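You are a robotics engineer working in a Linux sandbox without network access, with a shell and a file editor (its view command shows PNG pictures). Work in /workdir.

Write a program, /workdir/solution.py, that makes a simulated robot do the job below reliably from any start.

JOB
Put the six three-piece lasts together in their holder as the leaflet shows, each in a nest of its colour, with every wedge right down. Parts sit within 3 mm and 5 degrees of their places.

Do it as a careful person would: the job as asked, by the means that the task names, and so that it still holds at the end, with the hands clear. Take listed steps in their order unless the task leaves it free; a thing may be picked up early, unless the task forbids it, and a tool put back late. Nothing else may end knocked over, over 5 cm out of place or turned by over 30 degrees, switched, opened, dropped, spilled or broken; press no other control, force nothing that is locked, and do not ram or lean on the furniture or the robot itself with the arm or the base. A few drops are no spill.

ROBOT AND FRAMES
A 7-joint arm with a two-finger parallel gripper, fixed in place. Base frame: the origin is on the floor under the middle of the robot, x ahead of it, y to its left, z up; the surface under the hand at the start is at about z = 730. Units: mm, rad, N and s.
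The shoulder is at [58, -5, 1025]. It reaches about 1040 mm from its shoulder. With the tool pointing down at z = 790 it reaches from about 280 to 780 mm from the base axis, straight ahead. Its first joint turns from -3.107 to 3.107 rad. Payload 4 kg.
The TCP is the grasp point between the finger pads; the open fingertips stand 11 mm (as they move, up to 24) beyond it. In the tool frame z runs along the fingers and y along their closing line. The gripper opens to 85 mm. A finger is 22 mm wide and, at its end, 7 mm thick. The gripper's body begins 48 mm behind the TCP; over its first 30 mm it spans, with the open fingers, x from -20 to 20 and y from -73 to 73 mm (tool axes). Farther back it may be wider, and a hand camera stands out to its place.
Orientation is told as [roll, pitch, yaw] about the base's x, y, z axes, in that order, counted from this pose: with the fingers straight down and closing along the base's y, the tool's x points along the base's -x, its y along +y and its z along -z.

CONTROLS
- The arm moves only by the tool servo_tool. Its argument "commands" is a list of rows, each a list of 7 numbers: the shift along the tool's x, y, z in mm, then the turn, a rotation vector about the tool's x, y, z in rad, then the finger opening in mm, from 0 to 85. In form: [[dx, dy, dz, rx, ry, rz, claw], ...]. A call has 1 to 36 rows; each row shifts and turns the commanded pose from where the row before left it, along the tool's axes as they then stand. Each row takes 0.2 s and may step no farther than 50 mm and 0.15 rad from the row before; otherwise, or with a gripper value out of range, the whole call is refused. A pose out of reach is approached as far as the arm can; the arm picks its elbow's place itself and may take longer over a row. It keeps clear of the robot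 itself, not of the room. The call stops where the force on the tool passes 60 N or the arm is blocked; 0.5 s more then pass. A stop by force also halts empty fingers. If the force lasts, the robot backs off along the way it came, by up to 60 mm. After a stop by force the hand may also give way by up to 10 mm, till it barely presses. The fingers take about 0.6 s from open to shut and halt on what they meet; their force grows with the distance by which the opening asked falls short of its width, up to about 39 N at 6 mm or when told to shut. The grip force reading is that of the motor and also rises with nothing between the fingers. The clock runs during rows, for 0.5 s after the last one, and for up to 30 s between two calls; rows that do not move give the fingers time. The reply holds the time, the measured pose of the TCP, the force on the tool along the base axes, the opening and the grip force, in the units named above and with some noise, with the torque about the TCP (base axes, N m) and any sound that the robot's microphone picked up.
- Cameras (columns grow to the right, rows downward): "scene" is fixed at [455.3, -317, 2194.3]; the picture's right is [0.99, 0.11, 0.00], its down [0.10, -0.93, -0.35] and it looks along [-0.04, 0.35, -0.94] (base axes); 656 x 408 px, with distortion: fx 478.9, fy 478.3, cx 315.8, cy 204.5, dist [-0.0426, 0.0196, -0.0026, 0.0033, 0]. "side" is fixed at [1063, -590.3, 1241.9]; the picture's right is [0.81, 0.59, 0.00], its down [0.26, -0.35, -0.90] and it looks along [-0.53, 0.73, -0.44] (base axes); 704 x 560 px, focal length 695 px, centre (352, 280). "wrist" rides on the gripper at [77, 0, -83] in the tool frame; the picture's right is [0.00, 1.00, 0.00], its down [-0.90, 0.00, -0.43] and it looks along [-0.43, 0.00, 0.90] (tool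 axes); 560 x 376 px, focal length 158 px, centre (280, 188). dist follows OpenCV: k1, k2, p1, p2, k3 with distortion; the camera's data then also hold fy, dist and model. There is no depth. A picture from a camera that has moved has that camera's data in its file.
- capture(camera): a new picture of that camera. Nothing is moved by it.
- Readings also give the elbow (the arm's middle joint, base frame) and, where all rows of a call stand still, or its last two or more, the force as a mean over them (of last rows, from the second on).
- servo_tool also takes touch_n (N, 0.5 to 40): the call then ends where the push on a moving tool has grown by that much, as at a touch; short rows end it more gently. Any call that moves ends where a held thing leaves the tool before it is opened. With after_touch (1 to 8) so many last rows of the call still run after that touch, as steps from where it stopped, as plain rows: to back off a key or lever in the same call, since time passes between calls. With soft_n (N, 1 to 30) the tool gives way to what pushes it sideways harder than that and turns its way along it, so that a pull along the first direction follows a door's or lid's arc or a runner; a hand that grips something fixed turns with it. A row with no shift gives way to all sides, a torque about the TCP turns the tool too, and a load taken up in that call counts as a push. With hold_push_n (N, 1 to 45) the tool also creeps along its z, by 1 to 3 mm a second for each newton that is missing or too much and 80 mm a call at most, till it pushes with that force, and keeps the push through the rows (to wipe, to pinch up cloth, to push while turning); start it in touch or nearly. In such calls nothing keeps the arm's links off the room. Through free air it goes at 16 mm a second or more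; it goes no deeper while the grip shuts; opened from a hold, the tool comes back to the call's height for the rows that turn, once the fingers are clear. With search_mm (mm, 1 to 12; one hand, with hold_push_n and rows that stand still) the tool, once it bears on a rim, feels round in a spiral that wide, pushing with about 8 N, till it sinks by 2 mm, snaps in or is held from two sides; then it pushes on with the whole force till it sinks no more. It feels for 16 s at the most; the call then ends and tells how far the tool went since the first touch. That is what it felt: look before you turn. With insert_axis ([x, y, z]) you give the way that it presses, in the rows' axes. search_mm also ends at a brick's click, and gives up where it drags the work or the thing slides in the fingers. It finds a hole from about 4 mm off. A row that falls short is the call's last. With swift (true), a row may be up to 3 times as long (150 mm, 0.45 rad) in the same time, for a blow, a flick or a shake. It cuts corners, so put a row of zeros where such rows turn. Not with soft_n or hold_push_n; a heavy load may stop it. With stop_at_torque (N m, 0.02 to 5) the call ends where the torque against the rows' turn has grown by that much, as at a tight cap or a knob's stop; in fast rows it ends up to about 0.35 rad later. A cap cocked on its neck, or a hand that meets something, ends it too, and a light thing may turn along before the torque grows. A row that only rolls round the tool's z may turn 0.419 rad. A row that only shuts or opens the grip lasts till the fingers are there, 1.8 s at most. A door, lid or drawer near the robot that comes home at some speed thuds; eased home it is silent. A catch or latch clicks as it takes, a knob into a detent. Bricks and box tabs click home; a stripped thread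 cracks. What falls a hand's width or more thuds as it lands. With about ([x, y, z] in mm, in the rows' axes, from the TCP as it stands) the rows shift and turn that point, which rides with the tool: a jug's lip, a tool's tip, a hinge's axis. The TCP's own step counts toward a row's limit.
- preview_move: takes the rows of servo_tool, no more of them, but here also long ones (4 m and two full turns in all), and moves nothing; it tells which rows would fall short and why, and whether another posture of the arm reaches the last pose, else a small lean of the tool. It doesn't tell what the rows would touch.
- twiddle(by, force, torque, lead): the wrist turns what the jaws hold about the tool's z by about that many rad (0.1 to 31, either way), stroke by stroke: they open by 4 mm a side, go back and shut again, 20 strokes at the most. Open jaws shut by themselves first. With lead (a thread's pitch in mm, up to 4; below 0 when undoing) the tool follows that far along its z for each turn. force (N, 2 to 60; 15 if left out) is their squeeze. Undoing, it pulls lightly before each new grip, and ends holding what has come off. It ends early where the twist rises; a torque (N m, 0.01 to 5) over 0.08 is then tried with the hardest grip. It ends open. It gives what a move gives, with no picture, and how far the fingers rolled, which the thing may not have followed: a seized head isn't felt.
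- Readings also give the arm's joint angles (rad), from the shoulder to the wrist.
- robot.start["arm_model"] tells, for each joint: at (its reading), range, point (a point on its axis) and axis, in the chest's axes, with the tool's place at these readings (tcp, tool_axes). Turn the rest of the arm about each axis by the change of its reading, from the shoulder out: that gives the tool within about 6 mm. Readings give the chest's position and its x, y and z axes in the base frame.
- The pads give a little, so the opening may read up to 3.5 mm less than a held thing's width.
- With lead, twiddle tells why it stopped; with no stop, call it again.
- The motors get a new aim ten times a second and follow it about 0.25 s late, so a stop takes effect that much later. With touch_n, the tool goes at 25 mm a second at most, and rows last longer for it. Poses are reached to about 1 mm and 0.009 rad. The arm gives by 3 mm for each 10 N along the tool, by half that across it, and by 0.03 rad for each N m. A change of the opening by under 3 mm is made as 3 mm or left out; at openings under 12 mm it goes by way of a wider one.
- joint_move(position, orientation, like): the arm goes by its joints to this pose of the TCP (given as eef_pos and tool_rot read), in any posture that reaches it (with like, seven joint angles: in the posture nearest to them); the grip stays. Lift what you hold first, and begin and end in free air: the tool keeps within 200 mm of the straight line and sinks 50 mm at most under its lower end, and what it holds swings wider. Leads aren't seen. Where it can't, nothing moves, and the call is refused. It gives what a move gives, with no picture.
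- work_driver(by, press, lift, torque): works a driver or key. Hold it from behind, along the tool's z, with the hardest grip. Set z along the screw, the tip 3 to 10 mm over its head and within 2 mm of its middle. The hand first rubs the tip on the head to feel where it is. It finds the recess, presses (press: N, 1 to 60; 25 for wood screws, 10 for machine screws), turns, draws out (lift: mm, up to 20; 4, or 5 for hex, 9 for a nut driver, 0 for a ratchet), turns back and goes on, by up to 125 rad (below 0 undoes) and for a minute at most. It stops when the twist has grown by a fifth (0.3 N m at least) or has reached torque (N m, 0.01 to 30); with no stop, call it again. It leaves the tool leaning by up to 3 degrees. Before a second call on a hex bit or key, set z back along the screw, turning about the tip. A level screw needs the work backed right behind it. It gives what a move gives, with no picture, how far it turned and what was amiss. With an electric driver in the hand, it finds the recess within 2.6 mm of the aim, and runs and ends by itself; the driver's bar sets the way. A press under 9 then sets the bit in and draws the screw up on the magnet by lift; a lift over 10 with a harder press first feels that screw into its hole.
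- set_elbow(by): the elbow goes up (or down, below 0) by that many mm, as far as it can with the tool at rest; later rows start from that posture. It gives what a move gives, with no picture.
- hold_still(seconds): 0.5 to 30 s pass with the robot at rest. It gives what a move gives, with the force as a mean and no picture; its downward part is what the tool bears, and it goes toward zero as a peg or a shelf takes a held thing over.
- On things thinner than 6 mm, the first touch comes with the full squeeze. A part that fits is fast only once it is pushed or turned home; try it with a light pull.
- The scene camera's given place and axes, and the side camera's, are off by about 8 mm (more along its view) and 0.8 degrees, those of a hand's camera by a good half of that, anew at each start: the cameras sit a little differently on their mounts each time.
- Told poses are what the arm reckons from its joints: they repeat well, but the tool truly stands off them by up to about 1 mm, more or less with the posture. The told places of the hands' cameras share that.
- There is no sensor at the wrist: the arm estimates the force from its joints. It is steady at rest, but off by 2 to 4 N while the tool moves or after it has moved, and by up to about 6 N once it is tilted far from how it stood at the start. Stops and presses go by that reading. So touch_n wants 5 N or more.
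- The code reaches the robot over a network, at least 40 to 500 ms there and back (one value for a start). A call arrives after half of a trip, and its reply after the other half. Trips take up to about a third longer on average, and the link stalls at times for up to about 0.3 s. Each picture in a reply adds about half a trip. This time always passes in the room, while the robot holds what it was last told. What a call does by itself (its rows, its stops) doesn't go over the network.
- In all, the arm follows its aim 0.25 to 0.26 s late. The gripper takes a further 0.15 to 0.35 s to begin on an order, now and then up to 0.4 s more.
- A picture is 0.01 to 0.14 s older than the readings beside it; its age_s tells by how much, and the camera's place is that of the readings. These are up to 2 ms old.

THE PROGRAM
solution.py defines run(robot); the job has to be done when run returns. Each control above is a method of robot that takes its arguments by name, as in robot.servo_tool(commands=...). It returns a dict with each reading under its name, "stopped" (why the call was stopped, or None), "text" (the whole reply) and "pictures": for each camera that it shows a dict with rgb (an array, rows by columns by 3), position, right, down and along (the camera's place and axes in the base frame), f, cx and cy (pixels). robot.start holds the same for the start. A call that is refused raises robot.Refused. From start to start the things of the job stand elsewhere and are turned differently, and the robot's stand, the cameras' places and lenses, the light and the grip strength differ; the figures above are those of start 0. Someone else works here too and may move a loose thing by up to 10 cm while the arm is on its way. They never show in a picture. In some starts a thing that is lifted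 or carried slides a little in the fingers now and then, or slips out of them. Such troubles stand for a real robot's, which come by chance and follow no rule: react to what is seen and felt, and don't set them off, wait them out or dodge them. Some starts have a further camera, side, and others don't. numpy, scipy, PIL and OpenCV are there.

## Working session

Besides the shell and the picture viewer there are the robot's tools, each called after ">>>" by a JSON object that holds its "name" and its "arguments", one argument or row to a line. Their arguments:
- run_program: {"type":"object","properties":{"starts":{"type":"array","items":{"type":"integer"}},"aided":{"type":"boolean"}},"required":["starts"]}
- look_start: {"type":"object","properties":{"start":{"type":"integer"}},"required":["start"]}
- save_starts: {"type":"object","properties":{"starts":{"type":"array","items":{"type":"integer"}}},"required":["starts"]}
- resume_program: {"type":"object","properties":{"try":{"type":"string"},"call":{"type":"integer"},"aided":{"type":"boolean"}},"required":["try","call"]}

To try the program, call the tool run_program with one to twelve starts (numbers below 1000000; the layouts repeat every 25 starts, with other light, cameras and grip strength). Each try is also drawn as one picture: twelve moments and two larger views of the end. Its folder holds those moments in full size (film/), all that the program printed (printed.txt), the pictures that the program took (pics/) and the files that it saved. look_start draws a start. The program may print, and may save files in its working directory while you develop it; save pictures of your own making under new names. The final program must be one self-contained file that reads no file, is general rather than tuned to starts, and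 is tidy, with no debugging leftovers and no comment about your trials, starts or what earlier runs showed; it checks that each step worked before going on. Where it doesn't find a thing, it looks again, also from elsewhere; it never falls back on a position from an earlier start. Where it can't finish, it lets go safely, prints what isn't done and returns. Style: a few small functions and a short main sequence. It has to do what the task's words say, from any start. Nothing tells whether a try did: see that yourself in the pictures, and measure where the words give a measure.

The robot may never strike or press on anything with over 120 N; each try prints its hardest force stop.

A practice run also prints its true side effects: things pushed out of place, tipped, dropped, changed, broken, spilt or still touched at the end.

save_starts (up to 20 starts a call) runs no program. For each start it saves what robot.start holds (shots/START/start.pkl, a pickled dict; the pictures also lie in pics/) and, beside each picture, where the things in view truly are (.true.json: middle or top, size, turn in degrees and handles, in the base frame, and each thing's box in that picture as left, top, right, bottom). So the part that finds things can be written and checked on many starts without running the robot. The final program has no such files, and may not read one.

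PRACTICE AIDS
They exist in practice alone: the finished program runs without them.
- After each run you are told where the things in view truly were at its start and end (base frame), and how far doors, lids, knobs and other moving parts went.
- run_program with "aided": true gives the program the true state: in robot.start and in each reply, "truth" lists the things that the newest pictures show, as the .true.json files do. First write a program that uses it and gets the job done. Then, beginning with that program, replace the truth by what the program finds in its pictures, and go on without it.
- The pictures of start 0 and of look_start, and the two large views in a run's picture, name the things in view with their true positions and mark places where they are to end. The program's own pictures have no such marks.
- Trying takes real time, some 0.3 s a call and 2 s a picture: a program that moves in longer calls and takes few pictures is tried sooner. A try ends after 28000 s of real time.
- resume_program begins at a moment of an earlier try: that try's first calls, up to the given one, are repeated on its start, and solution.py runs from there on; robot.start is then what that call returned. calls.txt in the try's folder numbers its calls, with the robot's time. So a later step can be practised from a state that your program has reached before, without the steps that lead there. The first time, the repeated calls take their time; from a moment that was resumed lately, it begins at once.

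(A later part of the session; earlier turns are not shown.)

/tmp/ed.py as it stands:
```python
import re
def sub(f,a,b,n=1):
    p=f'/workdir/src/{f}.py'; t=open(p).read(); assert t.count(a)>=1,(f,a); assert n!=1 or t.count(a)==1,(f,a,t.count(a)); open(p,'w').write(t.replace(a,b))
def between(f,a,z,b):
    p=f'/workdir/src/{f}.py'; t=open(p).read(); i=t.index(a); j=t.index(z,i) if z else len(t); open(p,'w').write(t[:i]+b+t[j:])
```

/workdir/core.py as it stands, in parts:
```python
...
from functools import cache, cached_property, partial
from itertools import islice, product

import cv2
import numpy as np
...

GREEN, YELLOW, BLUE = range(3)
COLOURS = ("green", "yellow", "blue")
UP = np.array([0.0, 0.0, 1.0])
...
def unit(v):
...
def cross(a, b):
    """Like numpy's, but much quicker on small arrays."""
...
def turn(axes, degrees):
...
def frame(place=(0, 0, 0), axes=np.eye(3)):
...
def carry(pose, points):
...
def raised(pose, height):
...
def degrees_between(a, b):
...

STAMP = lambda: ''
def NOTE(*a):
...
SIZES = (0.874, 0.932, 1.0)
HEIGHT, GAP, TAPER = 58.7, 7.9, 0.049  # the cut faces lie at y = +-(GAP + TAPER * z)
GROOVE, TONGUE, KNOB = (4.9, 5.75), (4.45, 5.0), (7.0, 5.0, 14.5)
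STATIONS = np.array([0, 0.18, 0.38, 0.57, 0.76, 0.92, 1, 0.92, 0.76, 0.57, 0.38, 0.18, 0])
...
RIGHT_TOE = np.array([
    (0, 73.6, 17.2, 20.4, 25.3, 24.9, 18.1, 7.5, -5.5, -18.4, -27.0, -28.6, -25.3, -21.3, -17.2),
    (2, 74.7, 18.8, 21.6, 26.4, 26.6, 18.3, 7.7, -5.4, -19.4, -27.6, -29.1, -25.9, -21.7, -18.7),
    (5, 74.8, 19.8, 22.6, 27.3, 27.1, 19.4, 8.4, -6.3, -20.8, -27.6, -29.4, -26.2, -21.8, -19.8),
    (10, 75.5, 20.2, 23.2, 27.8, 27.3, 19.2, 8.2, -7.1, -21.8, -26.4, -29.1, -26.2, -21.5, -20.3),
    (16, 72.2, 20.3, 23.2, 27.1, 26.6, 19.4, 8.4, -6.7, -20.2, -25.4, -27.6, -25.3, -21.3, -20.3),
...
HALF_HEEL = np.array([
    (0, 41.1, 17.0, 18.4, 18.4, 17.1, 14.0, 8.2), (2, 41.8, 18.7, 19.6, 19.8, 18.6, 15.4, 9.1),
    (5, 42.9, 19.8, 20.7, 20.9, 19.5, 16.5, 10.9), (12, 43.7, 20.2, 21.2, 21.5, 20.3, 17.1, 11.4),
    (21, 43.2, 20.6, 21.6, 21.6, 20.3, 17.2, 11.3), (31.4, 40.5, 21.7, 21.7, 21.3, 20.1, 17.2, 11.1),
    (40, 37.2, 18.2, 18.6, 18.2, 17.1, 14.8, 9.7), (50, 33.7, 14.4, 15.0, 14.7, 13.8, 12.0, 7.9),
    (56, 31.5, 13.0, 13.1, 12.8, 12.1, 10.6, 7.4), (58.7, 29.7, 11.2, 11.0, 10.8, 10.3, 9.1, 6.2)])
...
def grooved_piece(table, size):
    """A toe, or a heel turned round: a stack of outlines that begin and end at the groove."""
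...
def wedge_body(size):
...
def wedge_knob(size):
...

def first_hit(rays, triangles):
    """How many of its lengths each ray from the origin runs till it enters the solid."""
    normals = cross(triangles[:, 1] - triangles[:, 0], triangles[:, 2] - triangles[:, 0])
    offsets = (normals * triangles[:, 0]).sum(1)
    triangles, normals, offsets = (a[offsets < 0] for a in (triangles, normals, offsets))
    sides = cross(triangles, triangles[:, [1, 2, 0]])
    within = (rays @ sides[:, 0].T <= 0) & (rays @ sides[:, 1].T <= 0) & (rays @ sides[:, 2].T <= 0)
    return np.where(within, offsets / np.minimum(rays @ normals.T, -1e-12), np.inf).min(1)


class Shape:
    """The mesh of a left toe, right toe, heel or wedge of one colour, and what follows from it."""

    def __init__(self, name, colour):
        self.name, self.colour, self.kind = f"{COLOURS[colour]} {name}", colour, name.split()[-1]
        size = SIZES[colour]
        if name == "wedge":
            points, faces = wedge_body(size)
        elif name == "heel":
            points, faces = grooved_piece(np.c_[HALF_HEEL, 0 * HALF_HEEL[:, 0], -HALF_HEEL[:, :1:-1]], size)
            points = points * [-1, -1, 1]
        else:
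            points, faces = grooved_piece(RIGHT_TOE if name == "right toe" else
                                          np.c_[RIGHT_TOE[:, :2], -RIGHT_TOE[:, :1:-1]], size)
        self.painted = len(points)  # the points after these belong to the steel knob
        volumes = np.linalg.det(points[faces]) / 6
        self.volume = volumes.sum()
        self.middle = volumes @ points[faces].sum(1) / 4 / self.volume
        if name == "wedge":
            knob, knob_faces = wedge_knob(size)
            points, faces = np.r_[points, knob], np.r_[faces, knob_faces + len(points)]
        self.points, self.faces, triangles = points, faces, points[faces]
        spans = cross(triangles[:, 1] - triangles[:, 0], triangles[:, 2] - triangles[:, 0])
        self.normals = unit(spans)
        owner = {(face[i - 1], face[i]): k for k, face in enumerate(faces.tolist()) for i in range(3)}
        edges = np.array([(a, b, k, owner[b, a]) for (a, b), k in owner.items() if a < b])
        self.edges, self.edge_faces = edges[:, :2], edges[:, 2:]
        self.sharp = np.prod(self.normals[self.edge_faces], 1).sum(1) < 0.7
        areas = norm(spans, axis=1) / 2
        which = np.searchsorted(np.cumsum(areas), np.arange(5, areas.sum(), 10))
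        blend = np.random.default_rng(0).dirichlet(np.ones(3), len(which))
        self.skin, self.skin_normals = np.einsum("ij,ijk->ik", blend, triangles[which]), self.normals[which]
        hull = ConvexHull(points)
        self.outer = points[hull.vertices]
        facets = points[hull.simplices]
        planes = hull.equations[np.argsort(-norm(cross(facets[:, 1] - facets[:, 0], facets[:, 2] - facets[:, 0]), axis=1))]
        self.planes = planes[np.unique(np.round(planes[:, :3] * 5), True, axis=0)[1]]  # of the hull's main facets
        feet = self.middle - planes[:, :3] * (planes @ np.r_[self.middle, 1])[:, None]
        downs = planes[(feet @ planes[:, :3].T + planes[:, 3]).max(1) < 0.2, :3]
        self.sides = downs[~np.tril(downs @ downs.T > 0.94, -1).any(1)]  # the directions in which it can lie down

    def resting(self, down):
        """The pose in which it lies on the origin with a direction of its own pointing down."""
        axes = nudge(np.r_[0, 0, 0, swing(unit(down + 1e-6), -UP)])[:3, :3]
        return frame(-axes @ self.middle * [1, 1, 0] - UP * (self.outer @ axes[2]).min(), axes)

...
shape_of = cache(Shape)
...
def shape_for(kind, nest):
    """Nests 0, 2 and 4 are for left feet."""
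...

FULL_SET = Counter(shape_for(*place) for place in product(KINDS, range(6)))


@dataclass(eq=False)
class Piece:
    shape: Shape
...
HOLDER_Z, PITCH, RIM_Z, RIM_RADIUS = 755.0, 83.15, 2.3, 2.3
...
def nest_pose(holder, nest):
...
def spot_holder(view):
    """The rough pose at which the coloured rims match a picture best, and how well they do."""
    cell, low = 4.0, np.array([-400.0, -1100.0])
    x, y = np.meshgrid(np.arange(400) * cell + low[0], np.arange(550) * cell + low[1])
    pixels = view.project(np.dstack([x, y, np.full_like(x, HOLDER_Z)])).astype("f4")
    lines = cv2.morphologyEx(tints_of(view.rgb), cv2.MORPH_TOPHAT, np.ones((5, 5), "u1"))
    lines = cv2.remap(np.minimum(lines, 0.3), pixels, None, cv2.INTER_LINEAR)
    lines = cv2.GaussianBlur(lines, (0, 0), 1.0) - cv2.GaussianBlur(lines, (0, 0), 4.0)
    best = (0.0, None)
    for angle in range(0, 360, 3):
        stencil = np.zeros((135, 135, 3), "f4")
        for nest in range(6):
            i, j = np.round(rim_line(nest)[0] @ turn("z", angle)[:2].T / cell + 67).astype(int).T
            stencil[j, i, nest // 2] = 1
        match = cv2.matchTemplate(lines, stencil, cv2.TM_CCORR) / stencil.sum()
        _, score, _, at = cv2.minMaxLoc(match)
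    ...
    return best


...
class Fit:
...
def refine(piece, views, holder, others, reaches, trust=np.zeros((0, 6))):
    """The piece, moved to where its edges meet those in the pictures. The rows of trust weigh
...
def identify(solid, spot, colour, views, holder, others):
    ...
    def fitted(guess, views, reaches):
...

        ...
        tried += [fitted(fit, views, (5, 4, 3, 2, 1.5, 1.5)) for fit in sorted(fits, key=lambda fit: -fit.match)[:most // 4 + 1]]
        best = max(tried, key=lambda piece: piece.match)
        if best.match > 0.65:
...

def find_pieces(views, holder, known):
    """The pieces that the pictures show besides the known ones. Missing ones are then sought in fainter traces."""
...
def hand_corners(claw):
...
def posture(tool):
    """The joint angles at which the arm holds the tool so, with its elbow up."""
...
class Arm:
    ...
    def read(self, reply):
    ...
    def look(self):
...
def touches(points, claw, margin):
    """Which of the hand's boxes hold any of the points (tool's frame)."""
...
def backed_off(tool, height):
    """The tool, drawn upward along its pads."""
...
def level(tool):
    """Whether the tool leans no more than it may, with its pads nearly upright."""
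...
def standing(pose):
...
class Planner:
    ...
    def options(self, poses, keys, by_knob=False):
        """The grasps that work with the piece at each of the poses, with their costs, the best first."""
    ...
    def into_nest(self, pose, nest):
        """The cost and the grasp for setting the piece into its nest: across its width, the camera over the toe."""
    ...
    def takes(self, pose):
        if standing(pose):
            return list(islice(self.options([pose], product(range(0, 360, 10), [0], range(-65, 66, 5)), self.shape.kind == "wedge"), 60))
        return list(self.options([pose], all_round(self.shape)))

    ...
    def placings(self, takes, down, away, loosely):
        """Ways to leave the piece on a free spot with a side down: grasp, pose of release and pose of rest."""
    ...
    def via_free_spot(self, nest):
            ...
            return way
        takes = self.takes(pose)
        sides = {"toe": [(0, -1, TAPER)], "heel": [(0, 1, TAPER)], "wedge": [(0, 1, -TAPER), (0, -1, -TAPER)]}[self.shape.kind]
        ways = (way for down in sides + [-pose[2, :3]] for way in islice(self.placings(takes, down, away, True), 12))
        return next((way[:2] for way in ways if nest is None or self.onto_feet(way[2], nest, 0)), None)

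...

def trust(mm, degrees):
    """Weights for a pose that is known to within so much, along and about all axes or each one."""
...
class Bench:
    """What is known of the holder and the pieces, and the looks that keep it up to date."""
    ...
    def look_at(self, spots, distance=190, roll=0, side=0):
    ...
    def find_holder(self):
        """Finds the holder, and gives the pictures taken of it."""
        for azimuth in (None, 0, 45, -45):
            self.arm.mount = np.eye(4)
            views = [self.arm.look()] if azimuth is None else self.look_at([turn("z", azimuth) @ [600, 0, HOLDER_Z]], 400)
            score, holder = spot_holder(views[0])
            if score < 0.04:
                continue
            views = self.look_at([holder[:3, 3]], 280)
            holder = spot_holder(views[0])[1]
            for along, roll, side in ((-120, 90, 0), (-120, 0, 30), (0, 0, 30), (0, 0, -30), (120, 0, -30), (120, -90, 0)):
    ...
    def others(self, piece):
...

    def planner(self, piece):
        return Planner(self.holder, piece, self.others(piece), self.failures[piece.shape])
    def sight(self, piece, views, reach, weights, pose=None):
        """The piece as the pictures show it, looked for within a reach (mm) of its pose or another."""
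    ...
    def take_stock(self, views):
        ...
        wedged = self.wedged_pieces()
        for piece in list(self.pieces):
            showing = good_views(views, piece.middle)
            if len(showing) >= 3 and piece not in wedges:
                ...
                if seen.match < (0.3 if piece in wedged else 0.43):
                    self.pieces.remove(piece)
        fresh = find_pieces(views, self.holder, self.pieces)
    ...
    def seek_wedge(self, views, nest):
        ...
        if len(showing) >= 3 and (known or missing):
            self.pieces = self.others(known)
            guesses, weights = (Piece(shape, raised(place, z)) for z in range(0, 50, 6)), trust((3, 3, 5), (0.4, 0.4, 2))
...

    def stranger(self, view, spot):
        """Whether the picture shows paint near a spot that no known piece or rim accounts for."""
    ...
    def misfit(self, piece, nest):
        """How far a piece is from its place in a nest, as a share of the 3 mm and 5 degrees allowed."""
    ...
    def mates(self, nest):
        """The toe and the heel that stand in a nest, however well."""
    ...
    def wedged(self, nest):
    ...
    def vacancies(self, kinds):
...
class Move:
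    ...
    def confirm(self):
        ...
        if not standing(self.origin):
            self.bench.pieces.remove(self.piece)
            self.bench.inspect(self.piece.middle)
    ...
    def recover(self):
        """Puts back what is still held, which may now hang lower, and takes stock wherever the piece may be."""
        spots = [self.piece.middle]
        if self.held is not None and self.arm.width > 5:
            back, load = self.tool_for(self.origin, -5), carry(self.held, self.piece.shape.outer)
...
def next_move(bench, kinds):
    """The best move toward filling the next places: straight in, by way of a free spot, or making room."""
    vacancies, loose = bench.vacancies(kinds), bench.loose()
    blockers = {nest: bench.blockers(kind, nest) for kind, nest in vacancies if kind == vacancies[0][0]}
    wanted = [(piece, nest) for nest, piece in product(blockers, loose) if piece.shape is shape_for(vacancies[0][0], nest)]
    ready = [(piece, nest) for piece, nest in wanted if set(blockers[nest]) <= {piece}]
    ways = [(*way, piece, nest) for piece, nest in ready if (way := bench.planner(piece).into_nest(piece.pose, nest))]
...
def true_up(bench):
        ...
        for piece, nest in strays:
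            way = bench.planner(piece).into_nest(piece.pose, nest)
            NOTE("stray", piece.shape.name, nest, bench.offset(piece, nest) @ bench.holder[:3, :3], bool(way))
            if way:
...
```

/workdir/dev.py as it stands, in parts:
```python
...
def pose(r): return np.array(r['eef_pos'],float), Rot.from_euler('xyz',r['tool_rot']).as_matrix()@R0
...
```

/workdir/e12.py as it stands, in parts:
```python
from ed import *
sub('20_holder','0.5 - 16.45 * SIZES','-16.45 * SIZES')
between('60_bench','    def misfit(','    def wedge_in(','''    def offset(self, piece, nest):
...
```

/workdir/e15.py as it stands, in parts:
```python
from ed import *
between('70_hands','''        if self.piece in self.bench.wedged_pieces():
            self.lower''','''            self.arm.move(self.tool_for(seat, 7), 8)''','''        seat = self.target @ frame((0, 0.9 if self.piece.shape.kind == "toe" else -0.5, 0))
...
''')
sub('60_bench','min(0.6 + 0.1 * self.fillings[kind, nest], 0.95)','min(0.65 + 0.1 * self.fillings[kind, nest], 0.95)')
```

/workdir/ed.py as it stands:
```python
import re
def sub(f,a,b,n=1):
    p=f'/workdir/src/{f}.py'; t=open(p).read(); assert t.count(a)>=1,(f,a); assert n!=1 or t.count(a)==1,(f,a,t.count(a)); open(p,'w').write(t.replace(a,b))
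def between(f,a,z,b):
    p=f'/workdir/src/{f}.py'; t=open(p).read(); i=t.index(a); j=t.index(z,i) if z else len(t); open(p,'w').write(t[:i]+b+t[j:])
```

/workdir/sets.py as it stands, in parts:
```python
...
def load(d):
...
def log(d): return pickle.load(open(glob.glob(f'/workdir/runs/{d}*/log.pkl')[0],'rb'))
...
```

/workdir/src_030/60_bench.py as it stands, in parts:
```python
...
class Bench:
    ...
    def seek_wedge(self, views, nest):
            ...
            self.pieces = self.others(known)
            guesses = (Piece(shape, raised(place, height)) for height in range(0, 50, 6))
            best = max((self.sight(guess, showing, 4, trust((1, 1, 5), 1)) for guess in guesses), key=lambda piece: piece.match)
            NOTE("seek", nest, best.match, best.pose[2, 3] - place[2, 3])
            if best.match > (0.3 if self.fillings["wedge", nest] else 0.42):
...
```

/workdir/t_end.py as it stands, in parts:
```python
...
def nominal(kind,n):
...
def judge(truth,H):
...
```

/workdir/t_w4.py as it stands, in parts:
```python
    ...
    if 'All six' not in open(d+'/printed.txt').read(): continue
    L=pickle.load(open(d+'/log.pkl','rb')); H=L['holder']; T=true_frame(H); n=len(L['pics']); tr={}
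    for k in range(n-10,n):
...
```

View /workdir/v/a.png

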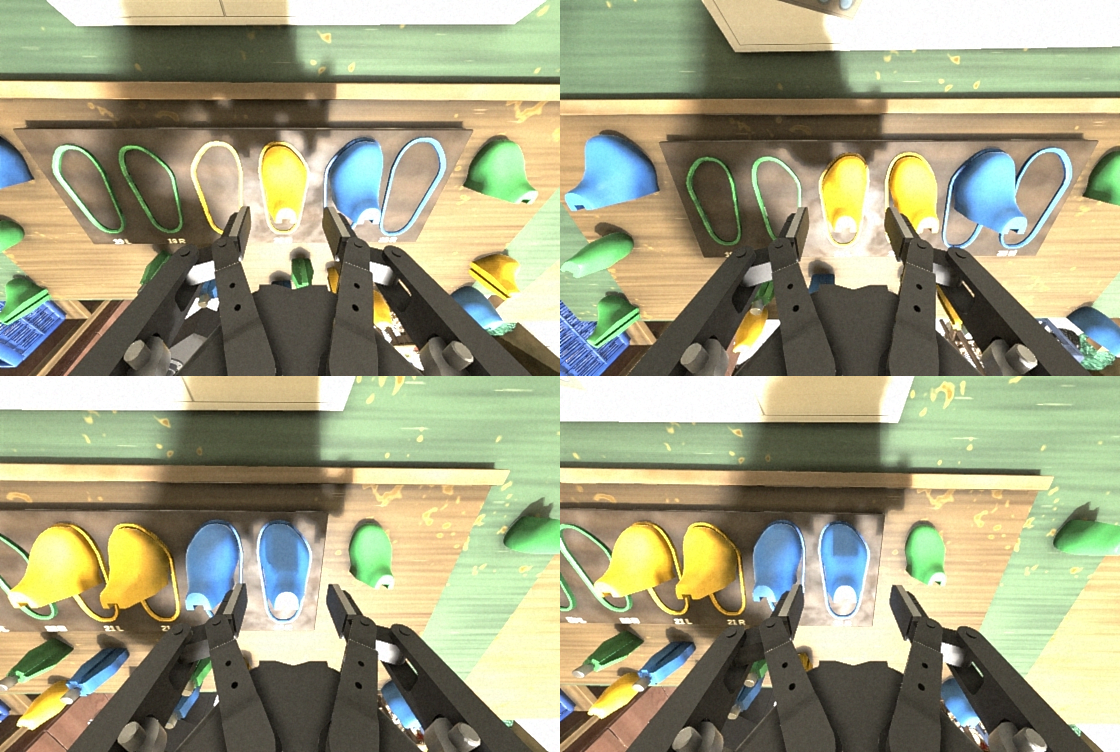

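```bash
cd /workdir && cp -r src src_036 && python3 - <<'E'
from ed import *
sub('60_bench','''            if score < 0.04:
                continue
            views = self.look_at([holder[:3, 3]], 280)
''','''            views = self.look_at([holder[:3, 3]], 280) if score > 0.04 else []
            if not views:
                continue
''')
sub('20_holder','best = (0.0, None)','best = (0.0, frame(UP * HOLDER_Z))')
sub('60_bench','''    def planner(self, piece):''','''    def forget(self, piece):
        self.pieces = self.others(piece)

    def planner(self, piece):''')
sub('60_bench','''        for piece in list(self.pieces):
            showing''','''        for piece in self.pieces:
            showing''')
sub('60_bench','self.pieces.remove(piece)','self.forget(piece)',2)
sub('60_bench','self.pieces = self.others(known)','self.forget(known)')
sub('70_hands','self.bench.pieces.remove(self.piece)','self.bench.forget(self.piece)',2)
sub('80_main','way = bench.planner(piece).into_nest(piece.pose, nest)\n            NOTE','way = piece in bench.pieces and bench.planner(piece).into_nest(piece.pose, nest)\n            NOTE')
E
cat > build.py <<'E'
import glob,sys,re
parts=[open(f).read().strip('\n') for f in sorted(glob.glob('/workdir/src/*.py'))]
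open('/workdir/core.py','w').write('\n\n\n'.join(parts)+'\n')
t='\n\n\n'.join(p for p in parts if 'def NOTE' not in p)+'\n'
t=''.join(l for l in t.splitlines(True) if not l.lstrip().startswith('NOTE('))
assert 'NOTE' not in t and 'STAMP' not in t
open('/workdir/final.py','w').write(t)
if 'sol' in sys.argv: open('/workdir/solution.py','w').write(t)
E
python3 build.py; wc -l final.py; awk 'length>120{print FILENAME":"FNR": "length}' final.py | wc -l; grep -n '.\{121,\}' src/*.py | grep -v 'NOTE(' | cut -c1-190
```

```text
1485 final.py
26
src/10_shapes.py:124:        planes = hull.equations[np.argsort(-norm(cross(facets[:, 1] - facets[:, 0], facets[:, 2] - facets[:, 0]), axis=1))]
src/30_view.py:6:LEAST_TINT = ((0.36, 0.28, 0.34, 0.35, 0.23, 0.15), (0.6, 0.62, 0.72, 0.62, 0.42, 0.29), (0.22, 0.15, 0.24, 0.24, 0.17, 0.1))
src/30_view.py:132:        rows = np.vstack([np.diag(np.resize([0.2, 0.2, 0.2, 4, 4, 4], count)), trust] + [r[:, :count] for r in self.rows])
src/35_find.py:135:        tried += [fitted(fit, views, (5, 4, 3, 2, 1.5, 1.5)) for fit in sorted(fits, key=lambda fit: -fit.match)[:most // 4 + 1]]
src/40_arm.py:105:        self.tool = frame(reply["eef_pos"] + self.bias, Rotation.from_euler("xyz", reply["tool_rot"]).as_matrix() @ DOWN)
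src/40_arm.py:150:        if extra_turn or degrees_between(top, above) > 35 or (len(way) > 2 and min(posture(pose)[5] for pose in way) < 0.5):
src/40_arm.py:169:            self.read(self.robot.joint_move(position=home[:3, 3].tolist(), orientation=angles.tolist(), like=posture(home).tolist()))
src/50_grasp.py:40:    cost = 30 * slope + 20 * np.maximum(twist + 0.05, 0) + 0.25 * norm((contact - np.c_[x, tip - 12]) * [1, 0.5], axis=1)
src/50_grasp.py:120:        hand = carry(inv(self.holder) @ tool, np.r_[hand_corners(round(grasp.width)), hand_corners(round(grasp.opening))])
src/50_grasp.py:134:        return not any(touches(carry(inv(backed_off(tool, height)), near), grasp.opening, 2.5).any() for height in (0, 20, 45))
src/50_grasp.py:145:                ways += [(cost + grasp.cost + grasp.cost ** 2 / 12, key, grasp) for grasp in islice(grasps, 0, 9, 1 if by_knob else 4)]
src/50_grasp.py:159:            return list(islice(self.options([pose], product(range(0, 360, 10), [0], range(-65, 66, 5)), self.shape.kind == "wedge"), 60))
src/50_grasp.py:186:            if level(tool) and gap < 14 and (self.shape.planes @ np.r_[footing, 1]).max() < (1 if tilt or gap else np.inf):
src/50_grasp.py:217:        sides = {"toe": [(0, -1, TAPER)], "heel": [(0, 1, TAPER)], "wedge": [(0, 1, -TAPER), (0, -1, -TAPER)]}[self.shape.kind]
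src/60_bench.py:37:            views = [self.arm.look()] if azimuth is None else self.look_at([turn("z", azimuth) @ [600, 0, HOLDER_Z]], 400)
src/60_bench.py:43:            for along, roll, side in ((-120, 90, 0), (-120, 0, 30), (0, 0, 30), (0, 0, -30), (120, 0, -30), (120, -90, 0)):
src/60_bench.py:61:        return refine(guess, views, self.holder, self.others(piece), np.r_[np.geomspace(reach, 1.5, reach + 1), 1.5], weights)
src/60_bench.py:95:            guesses, weights = (Piece(shape, raised(place, z)) for z in range(0, 50, 6)), trust((3, 3, 5), (0.4, 0.4, 2))
src/60_bench.py:164:        return next((piece for piece in self.pieces if piece.shape is shape_for("wedge", nest) and piece.pose[2, 2] > 0.99
src/60_bench.py:172:        return {piece: nest_pose(self.holder, nest) for nest in range(6) if self.wedged(nest) for piece in self.mates(nest)}
src/60_bench.py:177:        slack = slack or (3 if kind != "wedge" and self.wedged(nest) else min(0.65 + 0.1 * self.fillings[kind, nest], 0.95))
src/70_hands.py:13:        self.wary = bench.failures[piece.shape] < 3  # where looking again has not cleared things up, the hand feels its way
src/70_hands.py:70:            slides = (frame((x, 0, z), turn("y", angle)) for x, z, angle in product((-7, 0, 7), (0, 7, 14), (-24, -12, 0, 12, 24)))
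src/70_hands.py:71:            slid = max((self.bench.sight(self.piece, [view], 6, trust(3, 4), view.tool @ slide @ self.held) for slide in slides),
src/70_hands.py:179:        elif self.held is not None or (self.bench.failures[self.piece.shape] % 2 == 0 and self.piece not in self.bench.wedged_pieces()):
src/80_main.py:9:    wanted = [(piece, nest) for nest, piece in product(blockers, loose) if piece.shape is shape_for(vacancies[0][0], nest)]
```

```bash
cd /workdir && python3 - <<'E'
from ed import *
sub('10_shapes','''        facets = points[hull.simplices]
        planes = hull.equations[np.argsort(-norm(cross(facets[:, 1] - facets[:, 0], facets[:, 2] - facets[:, 0]), axis=1))]
''','''        planes = hull.equations[np.argsort(-norm(spans_of(points[hull.simplices]), axis=1))]
''')
sub('10_shapes','''def first_hit(rays''','''def spans_of(triangles):
    """Normals that are twice as long as the triangles are large."""
    return cross(triangles[:, 1] - triangles[:, 0], triangles[:, 2] - triangles[:, 0])


def first_hit(rays''')
sub('10_shapes','''    normals = cross(triangles[:, 1] - triangles[:, 0], triangles[:, 2] - triangles[:, 0])
    offsets''','''    normals = spans_of(triangles)
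    offsets''')
sub('10_shapes','''        spans = cross(triangles[:, 1] - triangles[:, 0], triangles[:, 2] - triangles[:, 0])
        self.normals = unit(spans)
''','''        self.normals = unit(spans_of(triangles))
''')
sub('10_shapes','areas = norm(spans, axis=1) / 2','areas = norm(spans_of(triangles), axis=1) / 2')
sub('10_shapes','''        self.volume = volumes.sum()
        self.middle = volumes @ points[faces].sum(1) / 4 / self.volume
''','''        self.middle = volumes @ points[faces].sum(1) / 4 / volumes.sum()
''')
sub('30_view','''LEAST_TINT = ((0.36, 0.28, 0.34, 0.35, 0.23, 0.15), (0.6, 0.62, 0.72, 0.62, 0.42, 0.29), (0.22, 0.15, 0.24, 0.24, 0.17, 0.1))''',
'''LEAST_TINT = ((0.36, 0.28, 0.34, 0.35, 0.23, 0.15),  # for each colour at those levels
              (0.60, 0.62, 0.72, 0.62, 0.42, 0.29),
              (0.22, 0.15, 0.24, 0.24, 0.17, 0.10))''')
sub('30_view','''        rows = np.vstack([np.diag(np.resize([0.2, 0.2, 0.2, 4, 4, 4], count)), trust] + [r[:, :count] for r in self.rows])
''','''        damping = np.diag(np.resize([0.2, 0.2, 0.2, 4, 4, 4], count))
        rows = np.vstack([damping, trust] + [rows[:, :count] for rows in self.rows])
''')
sub('35_find','''        tried += [fitted(fit, views, (5, 4, 3, 2, 1.5, 1.5)) for fit in sorted(fits, key=lambda fit: -fit.match)[:most // 4 + 1]]
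''','''        fits.sort(key=lambda fit: -fit.match)
        tried += [fitted(fit, views, (5, 4, 3, 2, 1.5, 1.5)) for fit in fits[:most // 4 + 1]]
''')
sub('40_arm','''        self.tool = frame(reply["eef_pos"] + self.bias, Rotation.from_euler("xyz", reply["tool_rot"]).as_matrix() @ DOWN)
''','''        self.tool = frame(reply["eef_pos"] + self.bias, turn("xyz", np.degrees(reply["tool_rot"])) @ DOWN)
''')
sub('40_arm','''        if extra_turn or degrees_between(top, above) > 35 or (len(way) > 2 and min(posture(pose)[5] for pose in way) < 0.5):
''','''        in_line = len(way) > 2 and min(posture(pose)[5] for pose in way) < 0.5
        if extra_turn or in_line or degrees_between(top, above) > 35:
''')
sub('40_arm','''            self.read(self.robot.joint_move(position=home[:3, 3].tolist(), orientation=angles.tolist(), like=posture(home).tolist()))
''','''            self.read(self.robot.joint_move(position=home[:3, 3].tolist(), orientation=angles.tolist(),
                                            like=posture(home).tolist()))
''')
sub('50_grasp','''    cost = 30 * slope + 20 * np.maximum(twist + 0.05, 0) + 0.25 * norm((contact - np.c_[x, tip - 12]) * [1, 0.5], axis=1)
''','''    off_centre = norm((contact - np.c_[x, tip - 12]) * [1, 0.5], axis=1)
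    cost = 30 * slope + 20 * np.maximum(twist + 0.05, 0) + 0.25 * off_centre
''')
sub('50_grasp','''        hand = carry(inv(self.holder) @ tool, np.r_[hand_corners(round(grasp.width)), hand_corners(round(grasp.opening))])
''','''        shut, wide = hand_corners(round(grasp.width)), hand_corners(round(grasp.opening))
        hand = carry(inv(self.holder) @ tool, np.r_[shut, wide])
''')
sub('50_grasp','''        return not any(touches(carry(inv(backed_off(tool, height)), near), grasp.opening, 2.5).any() for height in (0, 20, 45))
''','''        way_down = (backed_off(tool, height) for height in (0, 20, 45))
        return not any(touches(carry(inv(tool), near), grasp.opening, 2.5).any() for tool in way_down)
''')
sub('50_grasp','''                ways += [(cost + grasp.cost + grasp.cost ** 2 / 12, key, grasp) for grasp in islice(grasps, 0, 9, 1 if by_knob else 4)]
''','''                ways += [(cost + grasp.cost + grasp.cost ** 2 / 12, key, grasp)
                         for grasp in islice(grasps, 0, 9, 1 if by_knob else 4)]
''')
sub('50_grasp','''        if standing(pose):
            return list(islice(self.options([pose], product(range(0, 360, 10), [0], range(-65, 66, 5)), self.shape.kind == "wedge"), 60))
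''','''        """The grasps by which the piece can be picked up from a pose."""
        if standing(pose):
            keys = product(range(0, 360, 10), [0], range(-65, 66, 5))
            return list(islice(self.options([pose], keys, self.shape.kind == "wedge"), 60))
''')
sub('50_grasp','''            if level(tool) and gap < 14 and (self.shape.planes @ np.r_[footing, 1]).max() < (1 if tilt or gap else np.inf):
''','''            settles = not (tilt or gap) or (self.shape.planes @ np.r_[footing, 1]).max() < 1
            if level(tool) and gap < 14 and settles:
''')
sub('50_grasp','''        takes = self.takes(pose)
        sides = {"toe": [(0, -1, TAPER)], "heel": [(0, 1, TAPER)], "wedge": [(0, 1, -TAPER), (0, -1, -TAPER)]}[self.shape.kind]
        ways = (way for down in sides + [-pose[2, :3]] for way in islice(self.placings(takes, down, away, True), 12))
''','''        takes, sides = self.takes(pose), CUT_FACES[self.shape.kind] + [-pose[2, :3]]
        ways = (way for down in sides for way in islice(self.placings(takes, down, away, True), 12))
''')
sub('10_shapes','''GROOVE, TONGUE, KNOB''','''CUT_FACES = {"toe": [(0, -1, TAPER)], "heel": [(0, 1, TAPER)], "wedge": [(0, 1, -TAPER), (0, -1, -TAPER)]}
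GROOVE, TONGUE, KNOB''')
sub('60_bench','''        for azimuth in (None, 0, 45, -45):
            self.arm.mount = np.eye(4)
            views = [self.arm.look()] if azimuth is None else self.look_at([turn("z", azimuth) @ [600, 0, HOLDER_Z]], 400)
''','''        for spot in [None] + [turn("z", azimuth) @ [600, 0, HOLDER_Z] for azimuth in (0, 45, -45)]:
            self.arm.mount = np.eye(4)
            views = [self.arm.look()] if spot is None else self.look_at([spot], 400)
''')
sub('60_bench','''            for along, roll, side in ((-120, 90, 0), (-120, 0, 30), (0, 0, 30), (0, 0, -30), (120, 0, -30), (120, -90, 0)):
''','''            for along, roll, side in CALIBRATION_VIEWS:
''')
sub('60_bench','''def trust(mm''','''# Each is a place along the holder, a roll of the hand and its lean to the side.
CALIBRATION_VIEWS = ((-120, 90, 0), (-120, 0, 30), (0, 0, 30), (0, 0, -30), (120, 0, -30), (120, -90, 0))


def trust(mm''')
sub('60_bench','''        return refine(guess, views, self.holder, self.others(piece), np.r_[np.geomspace(reach, 1.5, reach + 1), 1.5], weights)
''','''        reaches = np.r_[np.geomspace(reach, 1.5, reach + 1), 1.5]
        return refine(guess, views, self.holder, self.others(piece), reaches, weights)
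''')
sub('60_bench','''            guesses, weights = (Piece(shape, raised(place, z)) for z in range(0, 50, 6)), trust((3, 3, 5), (0.4, 0.4, 2))
''','''            guesses = (Piece(shape, raised(place, height)) for height in range(0, 50, 6))
            weights = trust((3, 3, 5), (0.4, 0.4, 2))
''')
sub('60_bench','''        return next((piece for piece in self.pieces if piece.shape is shape_for("wedge", nest) and piece.pose[2, 2] > 0.99
                     and norm((piece.pose - place)[:2, 3]) < 5 and piece.pose[2, 3] < place[2, 3] + 48), None)
''','''        return next((piece for piece in self.fitting("wedge", nest) if piece.pose[2, 2] > 0.99
                     and norm((piece.pose - place)[:2, 3]) < 5 and piece.pose[2, 3] < place[2, 3] + 48), None)
''')
sub('60_bench','''        return {piece: nest_pose(self.holder, nest) for nest in range(6) if self.wedged(nest) for piece in self.mates(nest)}
''','''        nests = filter(self.wedged, range(6))
        return {piece: nest_pose(self.holder, nest) for nest in nests for piece in self.mates(nest)}
''')
sub('60_bench','''        slack = slack or (3 if kind != "wedge" and self.wedged(nest) else min(0.65 + 0.1 * self.fillings[kind, nest], 0.95))
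        fitting = (piece for piece in self.pieces if piece.shape is shape_for(kind, nest))
        return next((piece for piece in fitting if self.misfit(piece, nest) < slack), None)
''','''        if slack is None:
            slack = 3 if kind != "wedge" and self.wedged(nest) else min(0.65 + 0.1 * self.fillings[kind, nest], 0.95)
        return next((piece for piece in self.fitting(kind, nest) if self.misfit(piece, nest) < slack), None)
''')
sub('60_bench','''    def stranger(''','''    def fitting(self, kind, nest):
        return [piece for piece in self.pieces if piece.shape is shape_for(kind, nest)]

    def stranger(''')
sub('70_hands','''        self.wary = bench.failures[piece.shape] < 3  # where looking again has not cleared things up, the hand feels its way
''','''        self.wary = bench.failures[piece.shape] < 3  # if looking again does not clear things up, the hand feels its way
''')
sub('70_hands','''            slides = (frame((x, 0, z), turn("y", angle)) for x, z, angle in product((-7, 0, 7), (0, 7, 14), (-24, -12, 0, 12, 24)))
            slid = max((self.bench.sight(self.piece, [view], 6, trust(3, 4), view.tool @ slide @ self.held) for slide in slides),
                       key=lambda piece: piece.match)
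''','''            poses = (view.tool @ frame((x, 0, z), turn("y", angle)) @ self.held
                     for x, z, angle in product((-7, 0, 7), (0, 7, 14), (-24, -12, 0, 12, 24)))
            slid = max((self.bench.sight(self.piece, [view], 6, trust(3, 4), pose) for pose in poses), key=match_of)
''')
sub('10_shapes','''@dataclass(eq=False)
class Piece''','''match_of = attrgetter("match")


@dataclass(eq=False)
class Piece''')
sub('10_shapes','''for place in product(KINDS, range(6)))


match_of''','''for place in product(KINDS, range(6)))
match_of''')
sub('00_head','from itertools import islice, product\n','from itertools import islice, product\nfrom operator import attrgetter\n')
sub('60_bench','key=lambda piece: piece.match','key=match_of')
sub('35_find','key=lambda piece: piece.match','key=match_of')
sub('70_hands','''        spots = [self.piece.middle]
''','''        spots, again = [self.piece.middle], self.bench.failures[self.piece.shape] % 2 == 0
''')
sub('70_hands','''(self.bench.failures[self.piece.shape] % 2 == 0 and self.piece not in''','''(again and self.piece not in''')
sub('80_main','''    blockers = {nest: bench.blockers(kind, nest) for kind, nest in vacancies if kind == vacancies[0][0]}
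    wanted = [(piece, nest) for nest, piece in product(blockers, loose) if piece.shape is shape_for(vacancies[0][0], nest)]
''','''    kind = vacancies[0][0]
    blockers = {nest: bench.blockers(kind, nest) for nest in range(6) if (kind, nest) in vacancies}
    wanted = [(piece, nest) for nest in blockers for piece in bench.fitting(kind, nest) if piece in loose]
''')
E
python3 build.py; grep -n '.\{121,\}' final.py; grep -n "\.volume\b" *.py | head; python3 - <<'E'
import ast,builtins
src=open('/workdir/final.py').read(); tree=ast.parse(src)
# unused names
import collections
names=collections.Counter(n.id for n in ast.walk(tree) if isinstance(n,ast.Name) and isinstance(n.ctx,ast.Load))
attrs=collections.Counter(n.attr for n in ast.walk(tree) if isinstance(n,ast.Attribute) and isinstance(n.ctx,ast.Load))
for n in ast.walk(tree):
    if isinstance(n,(ast.FunctionDef,ast.ClassDef)) and not names[n.name] and not attrs[n.name] and not n.name.startswith('__'): print('unused def',n.name)
    if isinstance(n,ast.Attribute) and isinstance(n.ctx,ast.Store) and not attrs[n.attr]: print('unused attr',n.attr)
    if isinstance(n,ast.FunctionDef):
        st={m.id for m in ast.walk(n) if isinstance(m,ast.Name) and isinstance(m.ctx,ast.Store)}|{a.arg for a in n.args.args}
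        ld={m.id for m in ast.walk(n) if isinstance(m,ast.Name) and isinstance(m.ctx,ast.Load)}
        if st-ld-{'_','self'}: print(n.name,'unused',st-ld)
        if n.end_lineno-n.lineno>24: print('long',n.name,n.end_lineno-n.lineno+1)
for n in tree.body:
    if isinstance(n,ast.Assign):
        for m in ast.walk(n):
            if isinstance(m,ast.Name) and isinstance(m.ctx,ast.Store) and not names[m.id]: print('unused const',m.id)
    if isinstance(n,(ast.Import,ast.ImportFrom)):
        for a in n.names:
            if not names[a.asname or a.name]: print('unused import',a.name)
E
```

```text
long __init__ 34
unused const GREEN
unused const YELLOW
unused const BLUE
```

```bash
cd /workdir && export OMP_NUM_THREADS=1 OPENBLAS_NUM_THREADS=1; python3 - <<'E'
from ed import *
sub('00_head','GREEN, YELLOW, BLUE = range(3)\n','')
sub('05_dev',"STAMP = lambda: ''","GREEN, YELLOW, BLUE = range(3)\nSTAMP = lambda: ''")
between('10_shapes','class Shape:','    def resting(','''def painted_body(name, size):
    if name == "wedge":
        return wedge_body(size)
    if name == "heel":
        points, faces = grooved_piece(np.c_[HALF_HEEL, 0 * HALF_HEEL[:, 0], -HALF_HEEL[:, :1:-1]], size)
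        return points * [-1, -1, 1], faces
    return grooved_piece(RIGHT_TOE if name == "right toe" else np.c_[RIGHT_TOE[:, :2], -RIGHT_TOE[:, :1:-1]], size)


def edges_of(faces):
    """For each edge of a mesh, its two corners and the two faces that meet at it."""
    owner = {(face[i - 1], face[i]): k for k, face in enumerate(faces.tolist()) for i in range(3)}
    edges = np.array([(a, b, k, owner[b, a]) for (a, b), k in owner.items() if a < b])
    return edges[:, :2], edges[:, 2:]


def skin_of(triangles):
    """Points spread evenly over the triangles, one for each 10 square mm, and their normals."""
    areas = norm(spans_of(triangles), axis=1) / 2
    triangles = triangles[np.searchsorted(np.cumsum(areas), np.arange(5, areas.sum(), 10))]
    blend = np.random.default_rng(0).dirichlet(np.ones(3), len(triangles))
    return np.einsum("ij,ijk->ik", blend, triangles), unit(spans_of(triangles))


def hull_of(points, middle):
    """The corners and main planes of the convex hull, and the directions in which it can lie down."""
    hull = ConvexHull(points)
    planes = hull.equations[np.argsort(-norm(spans_of(points[hull.simplices]), axis=1))]
    main = np.unique(np.round(planes[:, :3] * 5), True, axis=0)[1]
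    feet = middle - planes[:, :3] * (planes @ np.r_[middle, 1])[:, None]
    downs = planes[(feet @ planes[:, :3].T + planes[:, 3]).max(1) < 0.2, :3]
    return points[hull.vertices], planes[main], downs[~np.tril(downs @ downs.T > 0.94, -1).any(1)]


class Shape:
    """The mesh of a left toe, right toe, heel or wedge of one colour, and what follows from it."""

    def __init__(self, name, colour):
        self.name, self.colour, self.kind = f"{COLOURS[colour]} {name}", colour, name.split()[-1]
        points, faces = painted_body(name, SIZES[colour])
        self.painted = len(points)  # the points after these belong to the steel knob
        volumes = np.linalg.det(points[faces])
        self.middle = volumes @ points[faces].sum(1) / 4 / volumes.sum()
        if name == "wedge":
            knob, knob_faces = wedge_knob(SIZES[colour])
            points, faces = np.r_[points, knob], np.r_[faces, knob_faces + len(points)]
        self.points, self.faces, self.normals = points, faces, unit(spans_of(points[faces]))
        self.edges, self.edge_faces = edges_of(faces)
        self.sharp = np.prod(self.normals[self.edge_faces], 1).sum(1) < 0.7
        self.skin, self.skin_normals = skin_of(points[faces])
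        self.outer, self.planes, self.sides = hull_of(points, self.middle)

''')
E
python3 build.py; cat src_036/*.py > /tmp/old_core.py; cat > t_eq.py <<'E'
import sys; sys.path.insert(0,'/tmp')
import old_core as O, final as N, numpy as np, pickle, glob, cv2
from itertools import product
for name,c in product(N.NAMES,range(3)):
    a,b=O.shape_of(name,c),N.shape_of(name,c)
    for k,v in vars(b).items():
        if isinstance(v,np.ndarray): assert np.allclose(v,vars(a)[k],atol=1e-9),(name,k)
def bench(M,L,k):
    b=M.Bench(None); b.holder=L['holder']; b.pieces=[M.Piece(M.shape_of(n.split(' ',1)[1],M.COLOURS.index(n.split()[0])),T.copy(),.8) for n,T in L['pics'][k]['known']]; return b
for d in sorted(glob.glob('runs/036*'))[::2]+['runs/036_start74']:
    L=pickle.load(open(d+'/log.pkl','rb'))
    ks=[k for k,e in enumerate(L['pics']) if e['tag']=='take']
    for k in ks[::3]:
        ms=[]
        for M in (O,N):
            b=bench(M,L,k)
            if not b.vacancies(M.KINDS): break
            m=M.next_move(b,M.KINDS); ms.append(m and (m.piece.shape.name,m.nest,m.grasp.tool.round(5).tolist(),m.target.round(5).tolist()))
        print(d[5:],k,ms and ms[0] and ms[0][:2],ms[:1]==ms[1:],flush=True)
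E
time python3 t_eq.py | awk '{print $NF}' | sort | uniq -c; python3 build.py sol; sed -n '/keeping track of the bench/,$p' solution.py | head -210
```

```text
     33 True
# ---------------------------------------------------------------- keeping track of the bench

# Each is a place along the holder, a roll of the hand and its lean to the side.
CALIBRATION_VIEWS = ((-120, 90, 0), (-120, 0, 30), (0, 0, 30), (0, 0, -30), (120, 0, -30), (120, -90, 0))


def trust(mm, degrees):
    """Weights for a pose that is known to within so much, along and about all axes or each one."""
    return np.diag(np.r_[np.ones(3) / mm, np.full(3, 57.3) / degrees])


class Bench:
    """What is known of the holder and the pieces, and the looks that keep it up to date."""

    def __init__(self, arm):
        self.arm, self.holder, self.pieces = arm, np.eye(4), []
        self.fillings = Counter()  # how often a piece of each kind was set into each nest
        self.failures = Counter()  # how many moves with each shape went wrong since one was last set in

    def look_at(self, spots, distance=190, roll=0, side=0):
        views = []
        for tool in (viewpoint(spot, distance, roll, side) for spot in spots):
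            if tool is not None:
                self.arm.travel(tool)
                views.append(self.arm.look())
        return views

    def calibrate(self, views, holder, reaches):
        """Learns from the rims where the holder stands and how the hand camera truly sits. Gives the match."""
        weights = np.diag([0, 0, 8, 4e3, 4e3, 0, 1, 1, 0.6, 400, 400, 400])
        self.holder, change, match = fit_holder(views, holder, [], reaches, weights)
        self.arm.mount = self.arm.mount @ change
        return match

    def find_holder(self):
        """Finds the holder, and gives the pictures taken of it."""
        for spot in [None] + [turn("z", azimuth) @ [600, 0, HOLDER_Z] for azimuth in (0, 45, -45)]:
            self.arm.mount = np.eye(4)
            views = [self.arm.look()] if spot is None else self.look_at([spot], 400)
            score, holder = spot_holder(views[0])
            views = self.look_at([holder[:3, 3]], 280) if score > 0.04 else []
            if not views:
                continue
            holder = spot_holder(views[0])[1]
            for along, roll, side in CALIBRATION_VIEWS:
                views += self.look_at([carry(holder, np.array([along, -10.0, 0]))], 190, roll, side)
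            if self.calibrate(views, holder, (18, 18, 14, 14, 10, 10, 7, 7, 5, 3, 2, 1.5, 1.5)) > 0.55:
                return views
        raise Trouble("the holder was not found")

    def others(self, piece):
        return [other for other in self.pieces if other is not piece]

    def forget(self, piece):
        self.pieces = self.others(piece)

    def planner(self, piece):
        return Planner(self.holder, piece, self.others(piece), self.failures[piece.shape])

    def sight(self, piece, views, reach, weights, pose=None):
        """The piece as the pictures show it, looked for within a reach (mm) of its pose or another."""
        guess = piece if pose is None else Piece(piece.shape, pose)
        reaches = np.r_[np.geomspace(reach, 1.5, reach + 1), 1.5]
        return refine(guess, views, self.holder, self.others(piece), reaches, weights)

    def anchor(self, view):
        """Moves a view's camera and tool to where the rims show them to be."""
        seen = fit_holder([view], self.holder, self.pieces, (3, 2, 1.5, 1.5), trust(0.7, 0.2))[0]
        view.camera, view.tool = (self.holder @ inv(seen) @ pose for pose in (view.camera, view.tool))
        return view

    def take_stock(self, views):
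        """Follows the known pieces in fresh pictures, drops those that are gone, and adds new ones."""
        views, wedges = [self.anchor(view) for view in views], [self.wedge_in(nest) for nest in range(6)]
        wedged = self.wedged_pieces()
        for piece in self.pieces:
            showing = good_views(views, piece.middle)
            if len(showing) >= 3 and piece not in wedges:
                weights = trust((3, 3, 0.5), (0.5, 0.5, 5)) if piece in wedged else trust(3, 3)
                seen = self.sight(piece, showing, 4, weights, wedged.get(piece))
                piece.pose, piece.match = seen.pose, seen.match
                if seen.match < (0.3 if piece in wedged else 0.43):
                    self.forget(piece)
        fresh = find_pieces(views, self.holder, self.pieces)
        self.pieces += fresh
        for nest in range(6):
            self.seek_wedge(views, nest)

    def seek_wedge(self, views, nest):
        """Looks afresh for a wedge between a toe and a heel, where only its height is open."""
        shape, place, known = shape_for("wedge", nest), nest_pose(self.holder, nest), self.wedge_in(nest)
        missing = shape in FULL_SET - self.counts() and self.occupant("heel", nest) and not self.blockers("wedge", nest)
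        showing = good_views(views, carry(place, UP * 50))
        if len(showing) >= 3 and (known or missing):
            self.forget(known)
            guesses = (Piece(shape, raised(place, height)) for height in range(0, 50, 6))
            weights = trust((3, 3, 5), (0.4, 0.4, 2))
            best = max((self.sight(guess, showing, 4, weights) for guess in guesses), key=match_of)
            if best.match > (0.3 if self.fillings["wedge", nest] else 0.42):
                self.pieces.append(best)

    def inspect(self, spot):
        """Takes stock of what stands round a spot."""
        axes = turn("z", bearing(spot) + 25 * (self.failures.total() % 3 - 1))
        offsets = np.array([(60, 80, 0), (-30, 90, 0), (-30, -90, 0), (60, -80, 0)])
        self.take_stock(self.look_at(np.r_[spot[:2], HOLDER_Z] + offsets @ axes.T))

    def survey(self, shift=0, of_holder=None):
        """Takes stock of the whole bench, with a closer look at whatever is in doubt.
        Together with pictures of the empty holder, the new ones make the calibration finer."""
        along = np.linspace(540, -540, 9) + shift
        spots = [(u, v, 0) for k, v in enumerate((50, -90, -230)) for u in along[::(-1) ** k]]
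        views = self.look_at(carry(self.holder, np.array(spots)))
        if of_holder:
            self.calibrate(of_holder + views, self.holder, (4, 3, 3, 2, 2, 1.5, 1.5))
        self.take_stock(views)
        surplus = self.counts() - FULL_SET
        for piece in [piece for piece in self.loose() if piece.match < 0.55 or piece.shape in surplus]:
            if piece in self.pieces:
                self.forget(piece)
                self.inspect(piece.middle)

    def review(self):
        """Takes stock of the holder."""
        spots = [(u, v, 0) for k, v in enumerate((70, -50)) for u in np.linspace(-260, 260, 5)[::(-1) ** k]]
        self.take_stock(self.look_at(carry(self.holder, np.array(spots))))

    def counts(self):
        return Counter(piece.shape for piece in self.pieces)

    def fitting(self, kind, nest):
        return [piece for piece in self.pieces if piece.shape is shape_for(kind, nest)]

    def stranger(self, view, spot):
        """Whether the picture shows paint near a spot that no known piece or rim accounts for."""
        known = view.hand | view.cover([piece.outer for piece in self.pieces], 5)
        near = view.cover([np.r_[spot[:2], HOLDER_Z] + turn("z", np.arange(0, 360, 30)[:, None])[:, :, 0] * 100])
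        on_bench = view.cover([carry(self.holder, corners((-570, -280, -24), (570, 130, -24)))])
        paint = (view.paint.max(0) > 0.6) & near & on_bench & ~known
        size = int(12 * view.f / (view.camera[2, 3] - HOLDER_Z))
        return cv2.erode(paint.astype("u1"), np.ones((size, size), "u1"), borderValue=0).sum() > 20

    def offset(self, piece, nest):
        return piece.middle - carry(nest_pose(self.holder, nest), piece.shape.middle)

    def misfit(self, piece, nest):
        """How far a piece is from its place in a nest, as a share of the 3 mm and 5 degrees allowed."""
        place = nest_pose(self.holder, nest)
        if piece is self.wedge_in(nest):
            return (piece.pose - place)[2, 3] / 3
        return max(norm(self.offset(piece, nest)) / 3, degrees_between(piece.pose, place) / 5)

    def strays(self, allowed):
        """The pieces, with their nests, that stand so many mm off their places or are turned alike, seen from above."""
        def off(piece, nest):
            return max(norm(self.offset(piece, nest)[:2]), 45 * abs(piece.pose[:, 0] @ self.holder[:, 1]))

        return [(piece, nest) for kind, nest in product(KINDS, range(6))
                if (piece := self.occupant(kind, nest, 3)) and off(piece, nest) > allowed]

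    def mates(self, nest):
        """The toe and the heel that stand in a nest, however well."""
        return [piece for kind in KINDS[:2] if (piece := self.occupant(kind, nest, 3))]

    def wedge_in(self, nest):
        """The wedge that stands in a nest, right down or not."""
        place = nest_pose(self.holder, nest)
        return next((piece for piece in self.fitting("wedge", nest) if piece.pose[2, 2] > 0.99
                     and norm((piece.pose - place)[:2, 3]) < 5 and piece.pose[2, 3] < place[2, 3] + 48), None)

    def wedged(self, nest):
        return self.wedge_in(nest) is not None or self.fillings["wedge", nest] > 0

    def wedged_pieces(self):
        """The toes and heels that stand beside a wedge, with their places."""
        nests = filter(self.wedged, range(6))
        return {piece: nest_pose(self.holder, nest) for nest in nests for piece in self.mates(nest)}

    def occupant(self, kind, nest, slack=None):
        """The piece that sits in a place. One that was set in repeatedly may use up more of what is
        allowed, and one beside a wedge is not to be taken out again."""
        if slack is None:
            slack = 3 if kind != "wedge" and self.wedged(nest) else min(0.65 + 0.1 * self.fillings[kind, nest], 0.95)
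        return next((piece for piece in self.fitting(kind, nest) if self.misfit(piece, nest) < slack), None)

    def vacancies(self, kinds):
        return [place for place in product(kinds, range(6)) if self.occupant(*place) is None]

    def loose(self):
        seated = [self.occupant(*place) for place in product(KINDS, range(6))]
        return [piece for piece in self.pieces if piece not in seated]

    def blockers(self, kind, nest):
        """The pieces on a nest, but for its own toe and heel where they are not what is to be set in."""
        mates = [mate for mate in self.mates(nest) if mate.shape.kind != kind]
        local = inv(self.holder @ frame(((nest - 2.5) * PITCH, 0, 0)))
        return [piece for piece in self.pieces if piece not in mates
                and (np.abs(carry(local, piece.outer)[:, :2]) < (45, 75)).all(1).any()]


# ---------------------------------------------------------------- moving a piece

class Move:
    """Takes one piece by a grasp and sets it down at a target, checking each step."""

    def __init__(self, bench, piece, grasp, target, nest=None):
        self.bench, self.arm, self.piece, self.grasp = bench, bench.arm, piece, grasp
        self.origin, self.target, self.nest = piece.pose, target, nest
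        self.held = None  # the piece's pose in the tool's frame
        self.drift = np.eye(4)  # the motion from what the rims show to what the arm reckons
real	0m59.528s
user	0m58.233s
sys	0m0.649s
```

```bash
cd /workdir && python3 - <<'E'
from ed import *
between('60_bench','        fresh = find_pieces(','        for nest in range(6):\n            self.seek_wedge','''        self.pieces += find_pieces(views, self.holder, self.pieces)
''')
E
python3 build.py sol; python3 -c "import solution"; grep -n "open(\|NOTE\|truth\|start " solution.py; wc -l solution.py; md5sum solution.py; cat > t_u.py <<'E'
"""usage: python3 t_u.py < text; a line: START kind x y z yaw ; ...  (kind t/h/w)"""
from t_end import *
for line in sys.stdin:
    if not line.strip(): continue
    name,rest=line.split(None,1); it=[r.split() for r in rest.split(';') if r.strip()]
    K={'t':'toe','h':'heel','w':'wedge'}; P=np.array([r[1:] for r in it],float)
    ang=round(np.median([p[3] for r,p in zip(it,P) if r[0]=='t'])/45)*45; R=turn('z',ang)
    H=frame(P[0,:3]-R@nominal('toe',0),R); H[2,3]=755
    rows,res,_=judge([dict(name=K[r[0]],centre=p[:3],yaw=p[3]) for r,p in zip(it,P)],H)
    dz=P[:,2]-[781+2*(r[1]//2)+7*(r[0]=='wedge') for r in rows]; yaw=(P[:,3]-ang+90)%180-90; k=norm(res,axis=1).argmax()
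    print(name,len({r[:2] for r in rows}),'worst',rows[k][:2],res[k],'%.1f mm'%norm(res[k]),'dz',dz.min(),dz.max(),'yaw',np.abs(yaw).max())
E
```

```text
63:    return unit(axis) * np.arctan2(norm(axis), start @ goal)
743:    return [nudge(share * step, start[:3, 3]) @ start @ frame(axes=turn("z", share * roll))
1525 solution.py
1ef63e72e5ae97377441a67cdc50f349  solution.py
```

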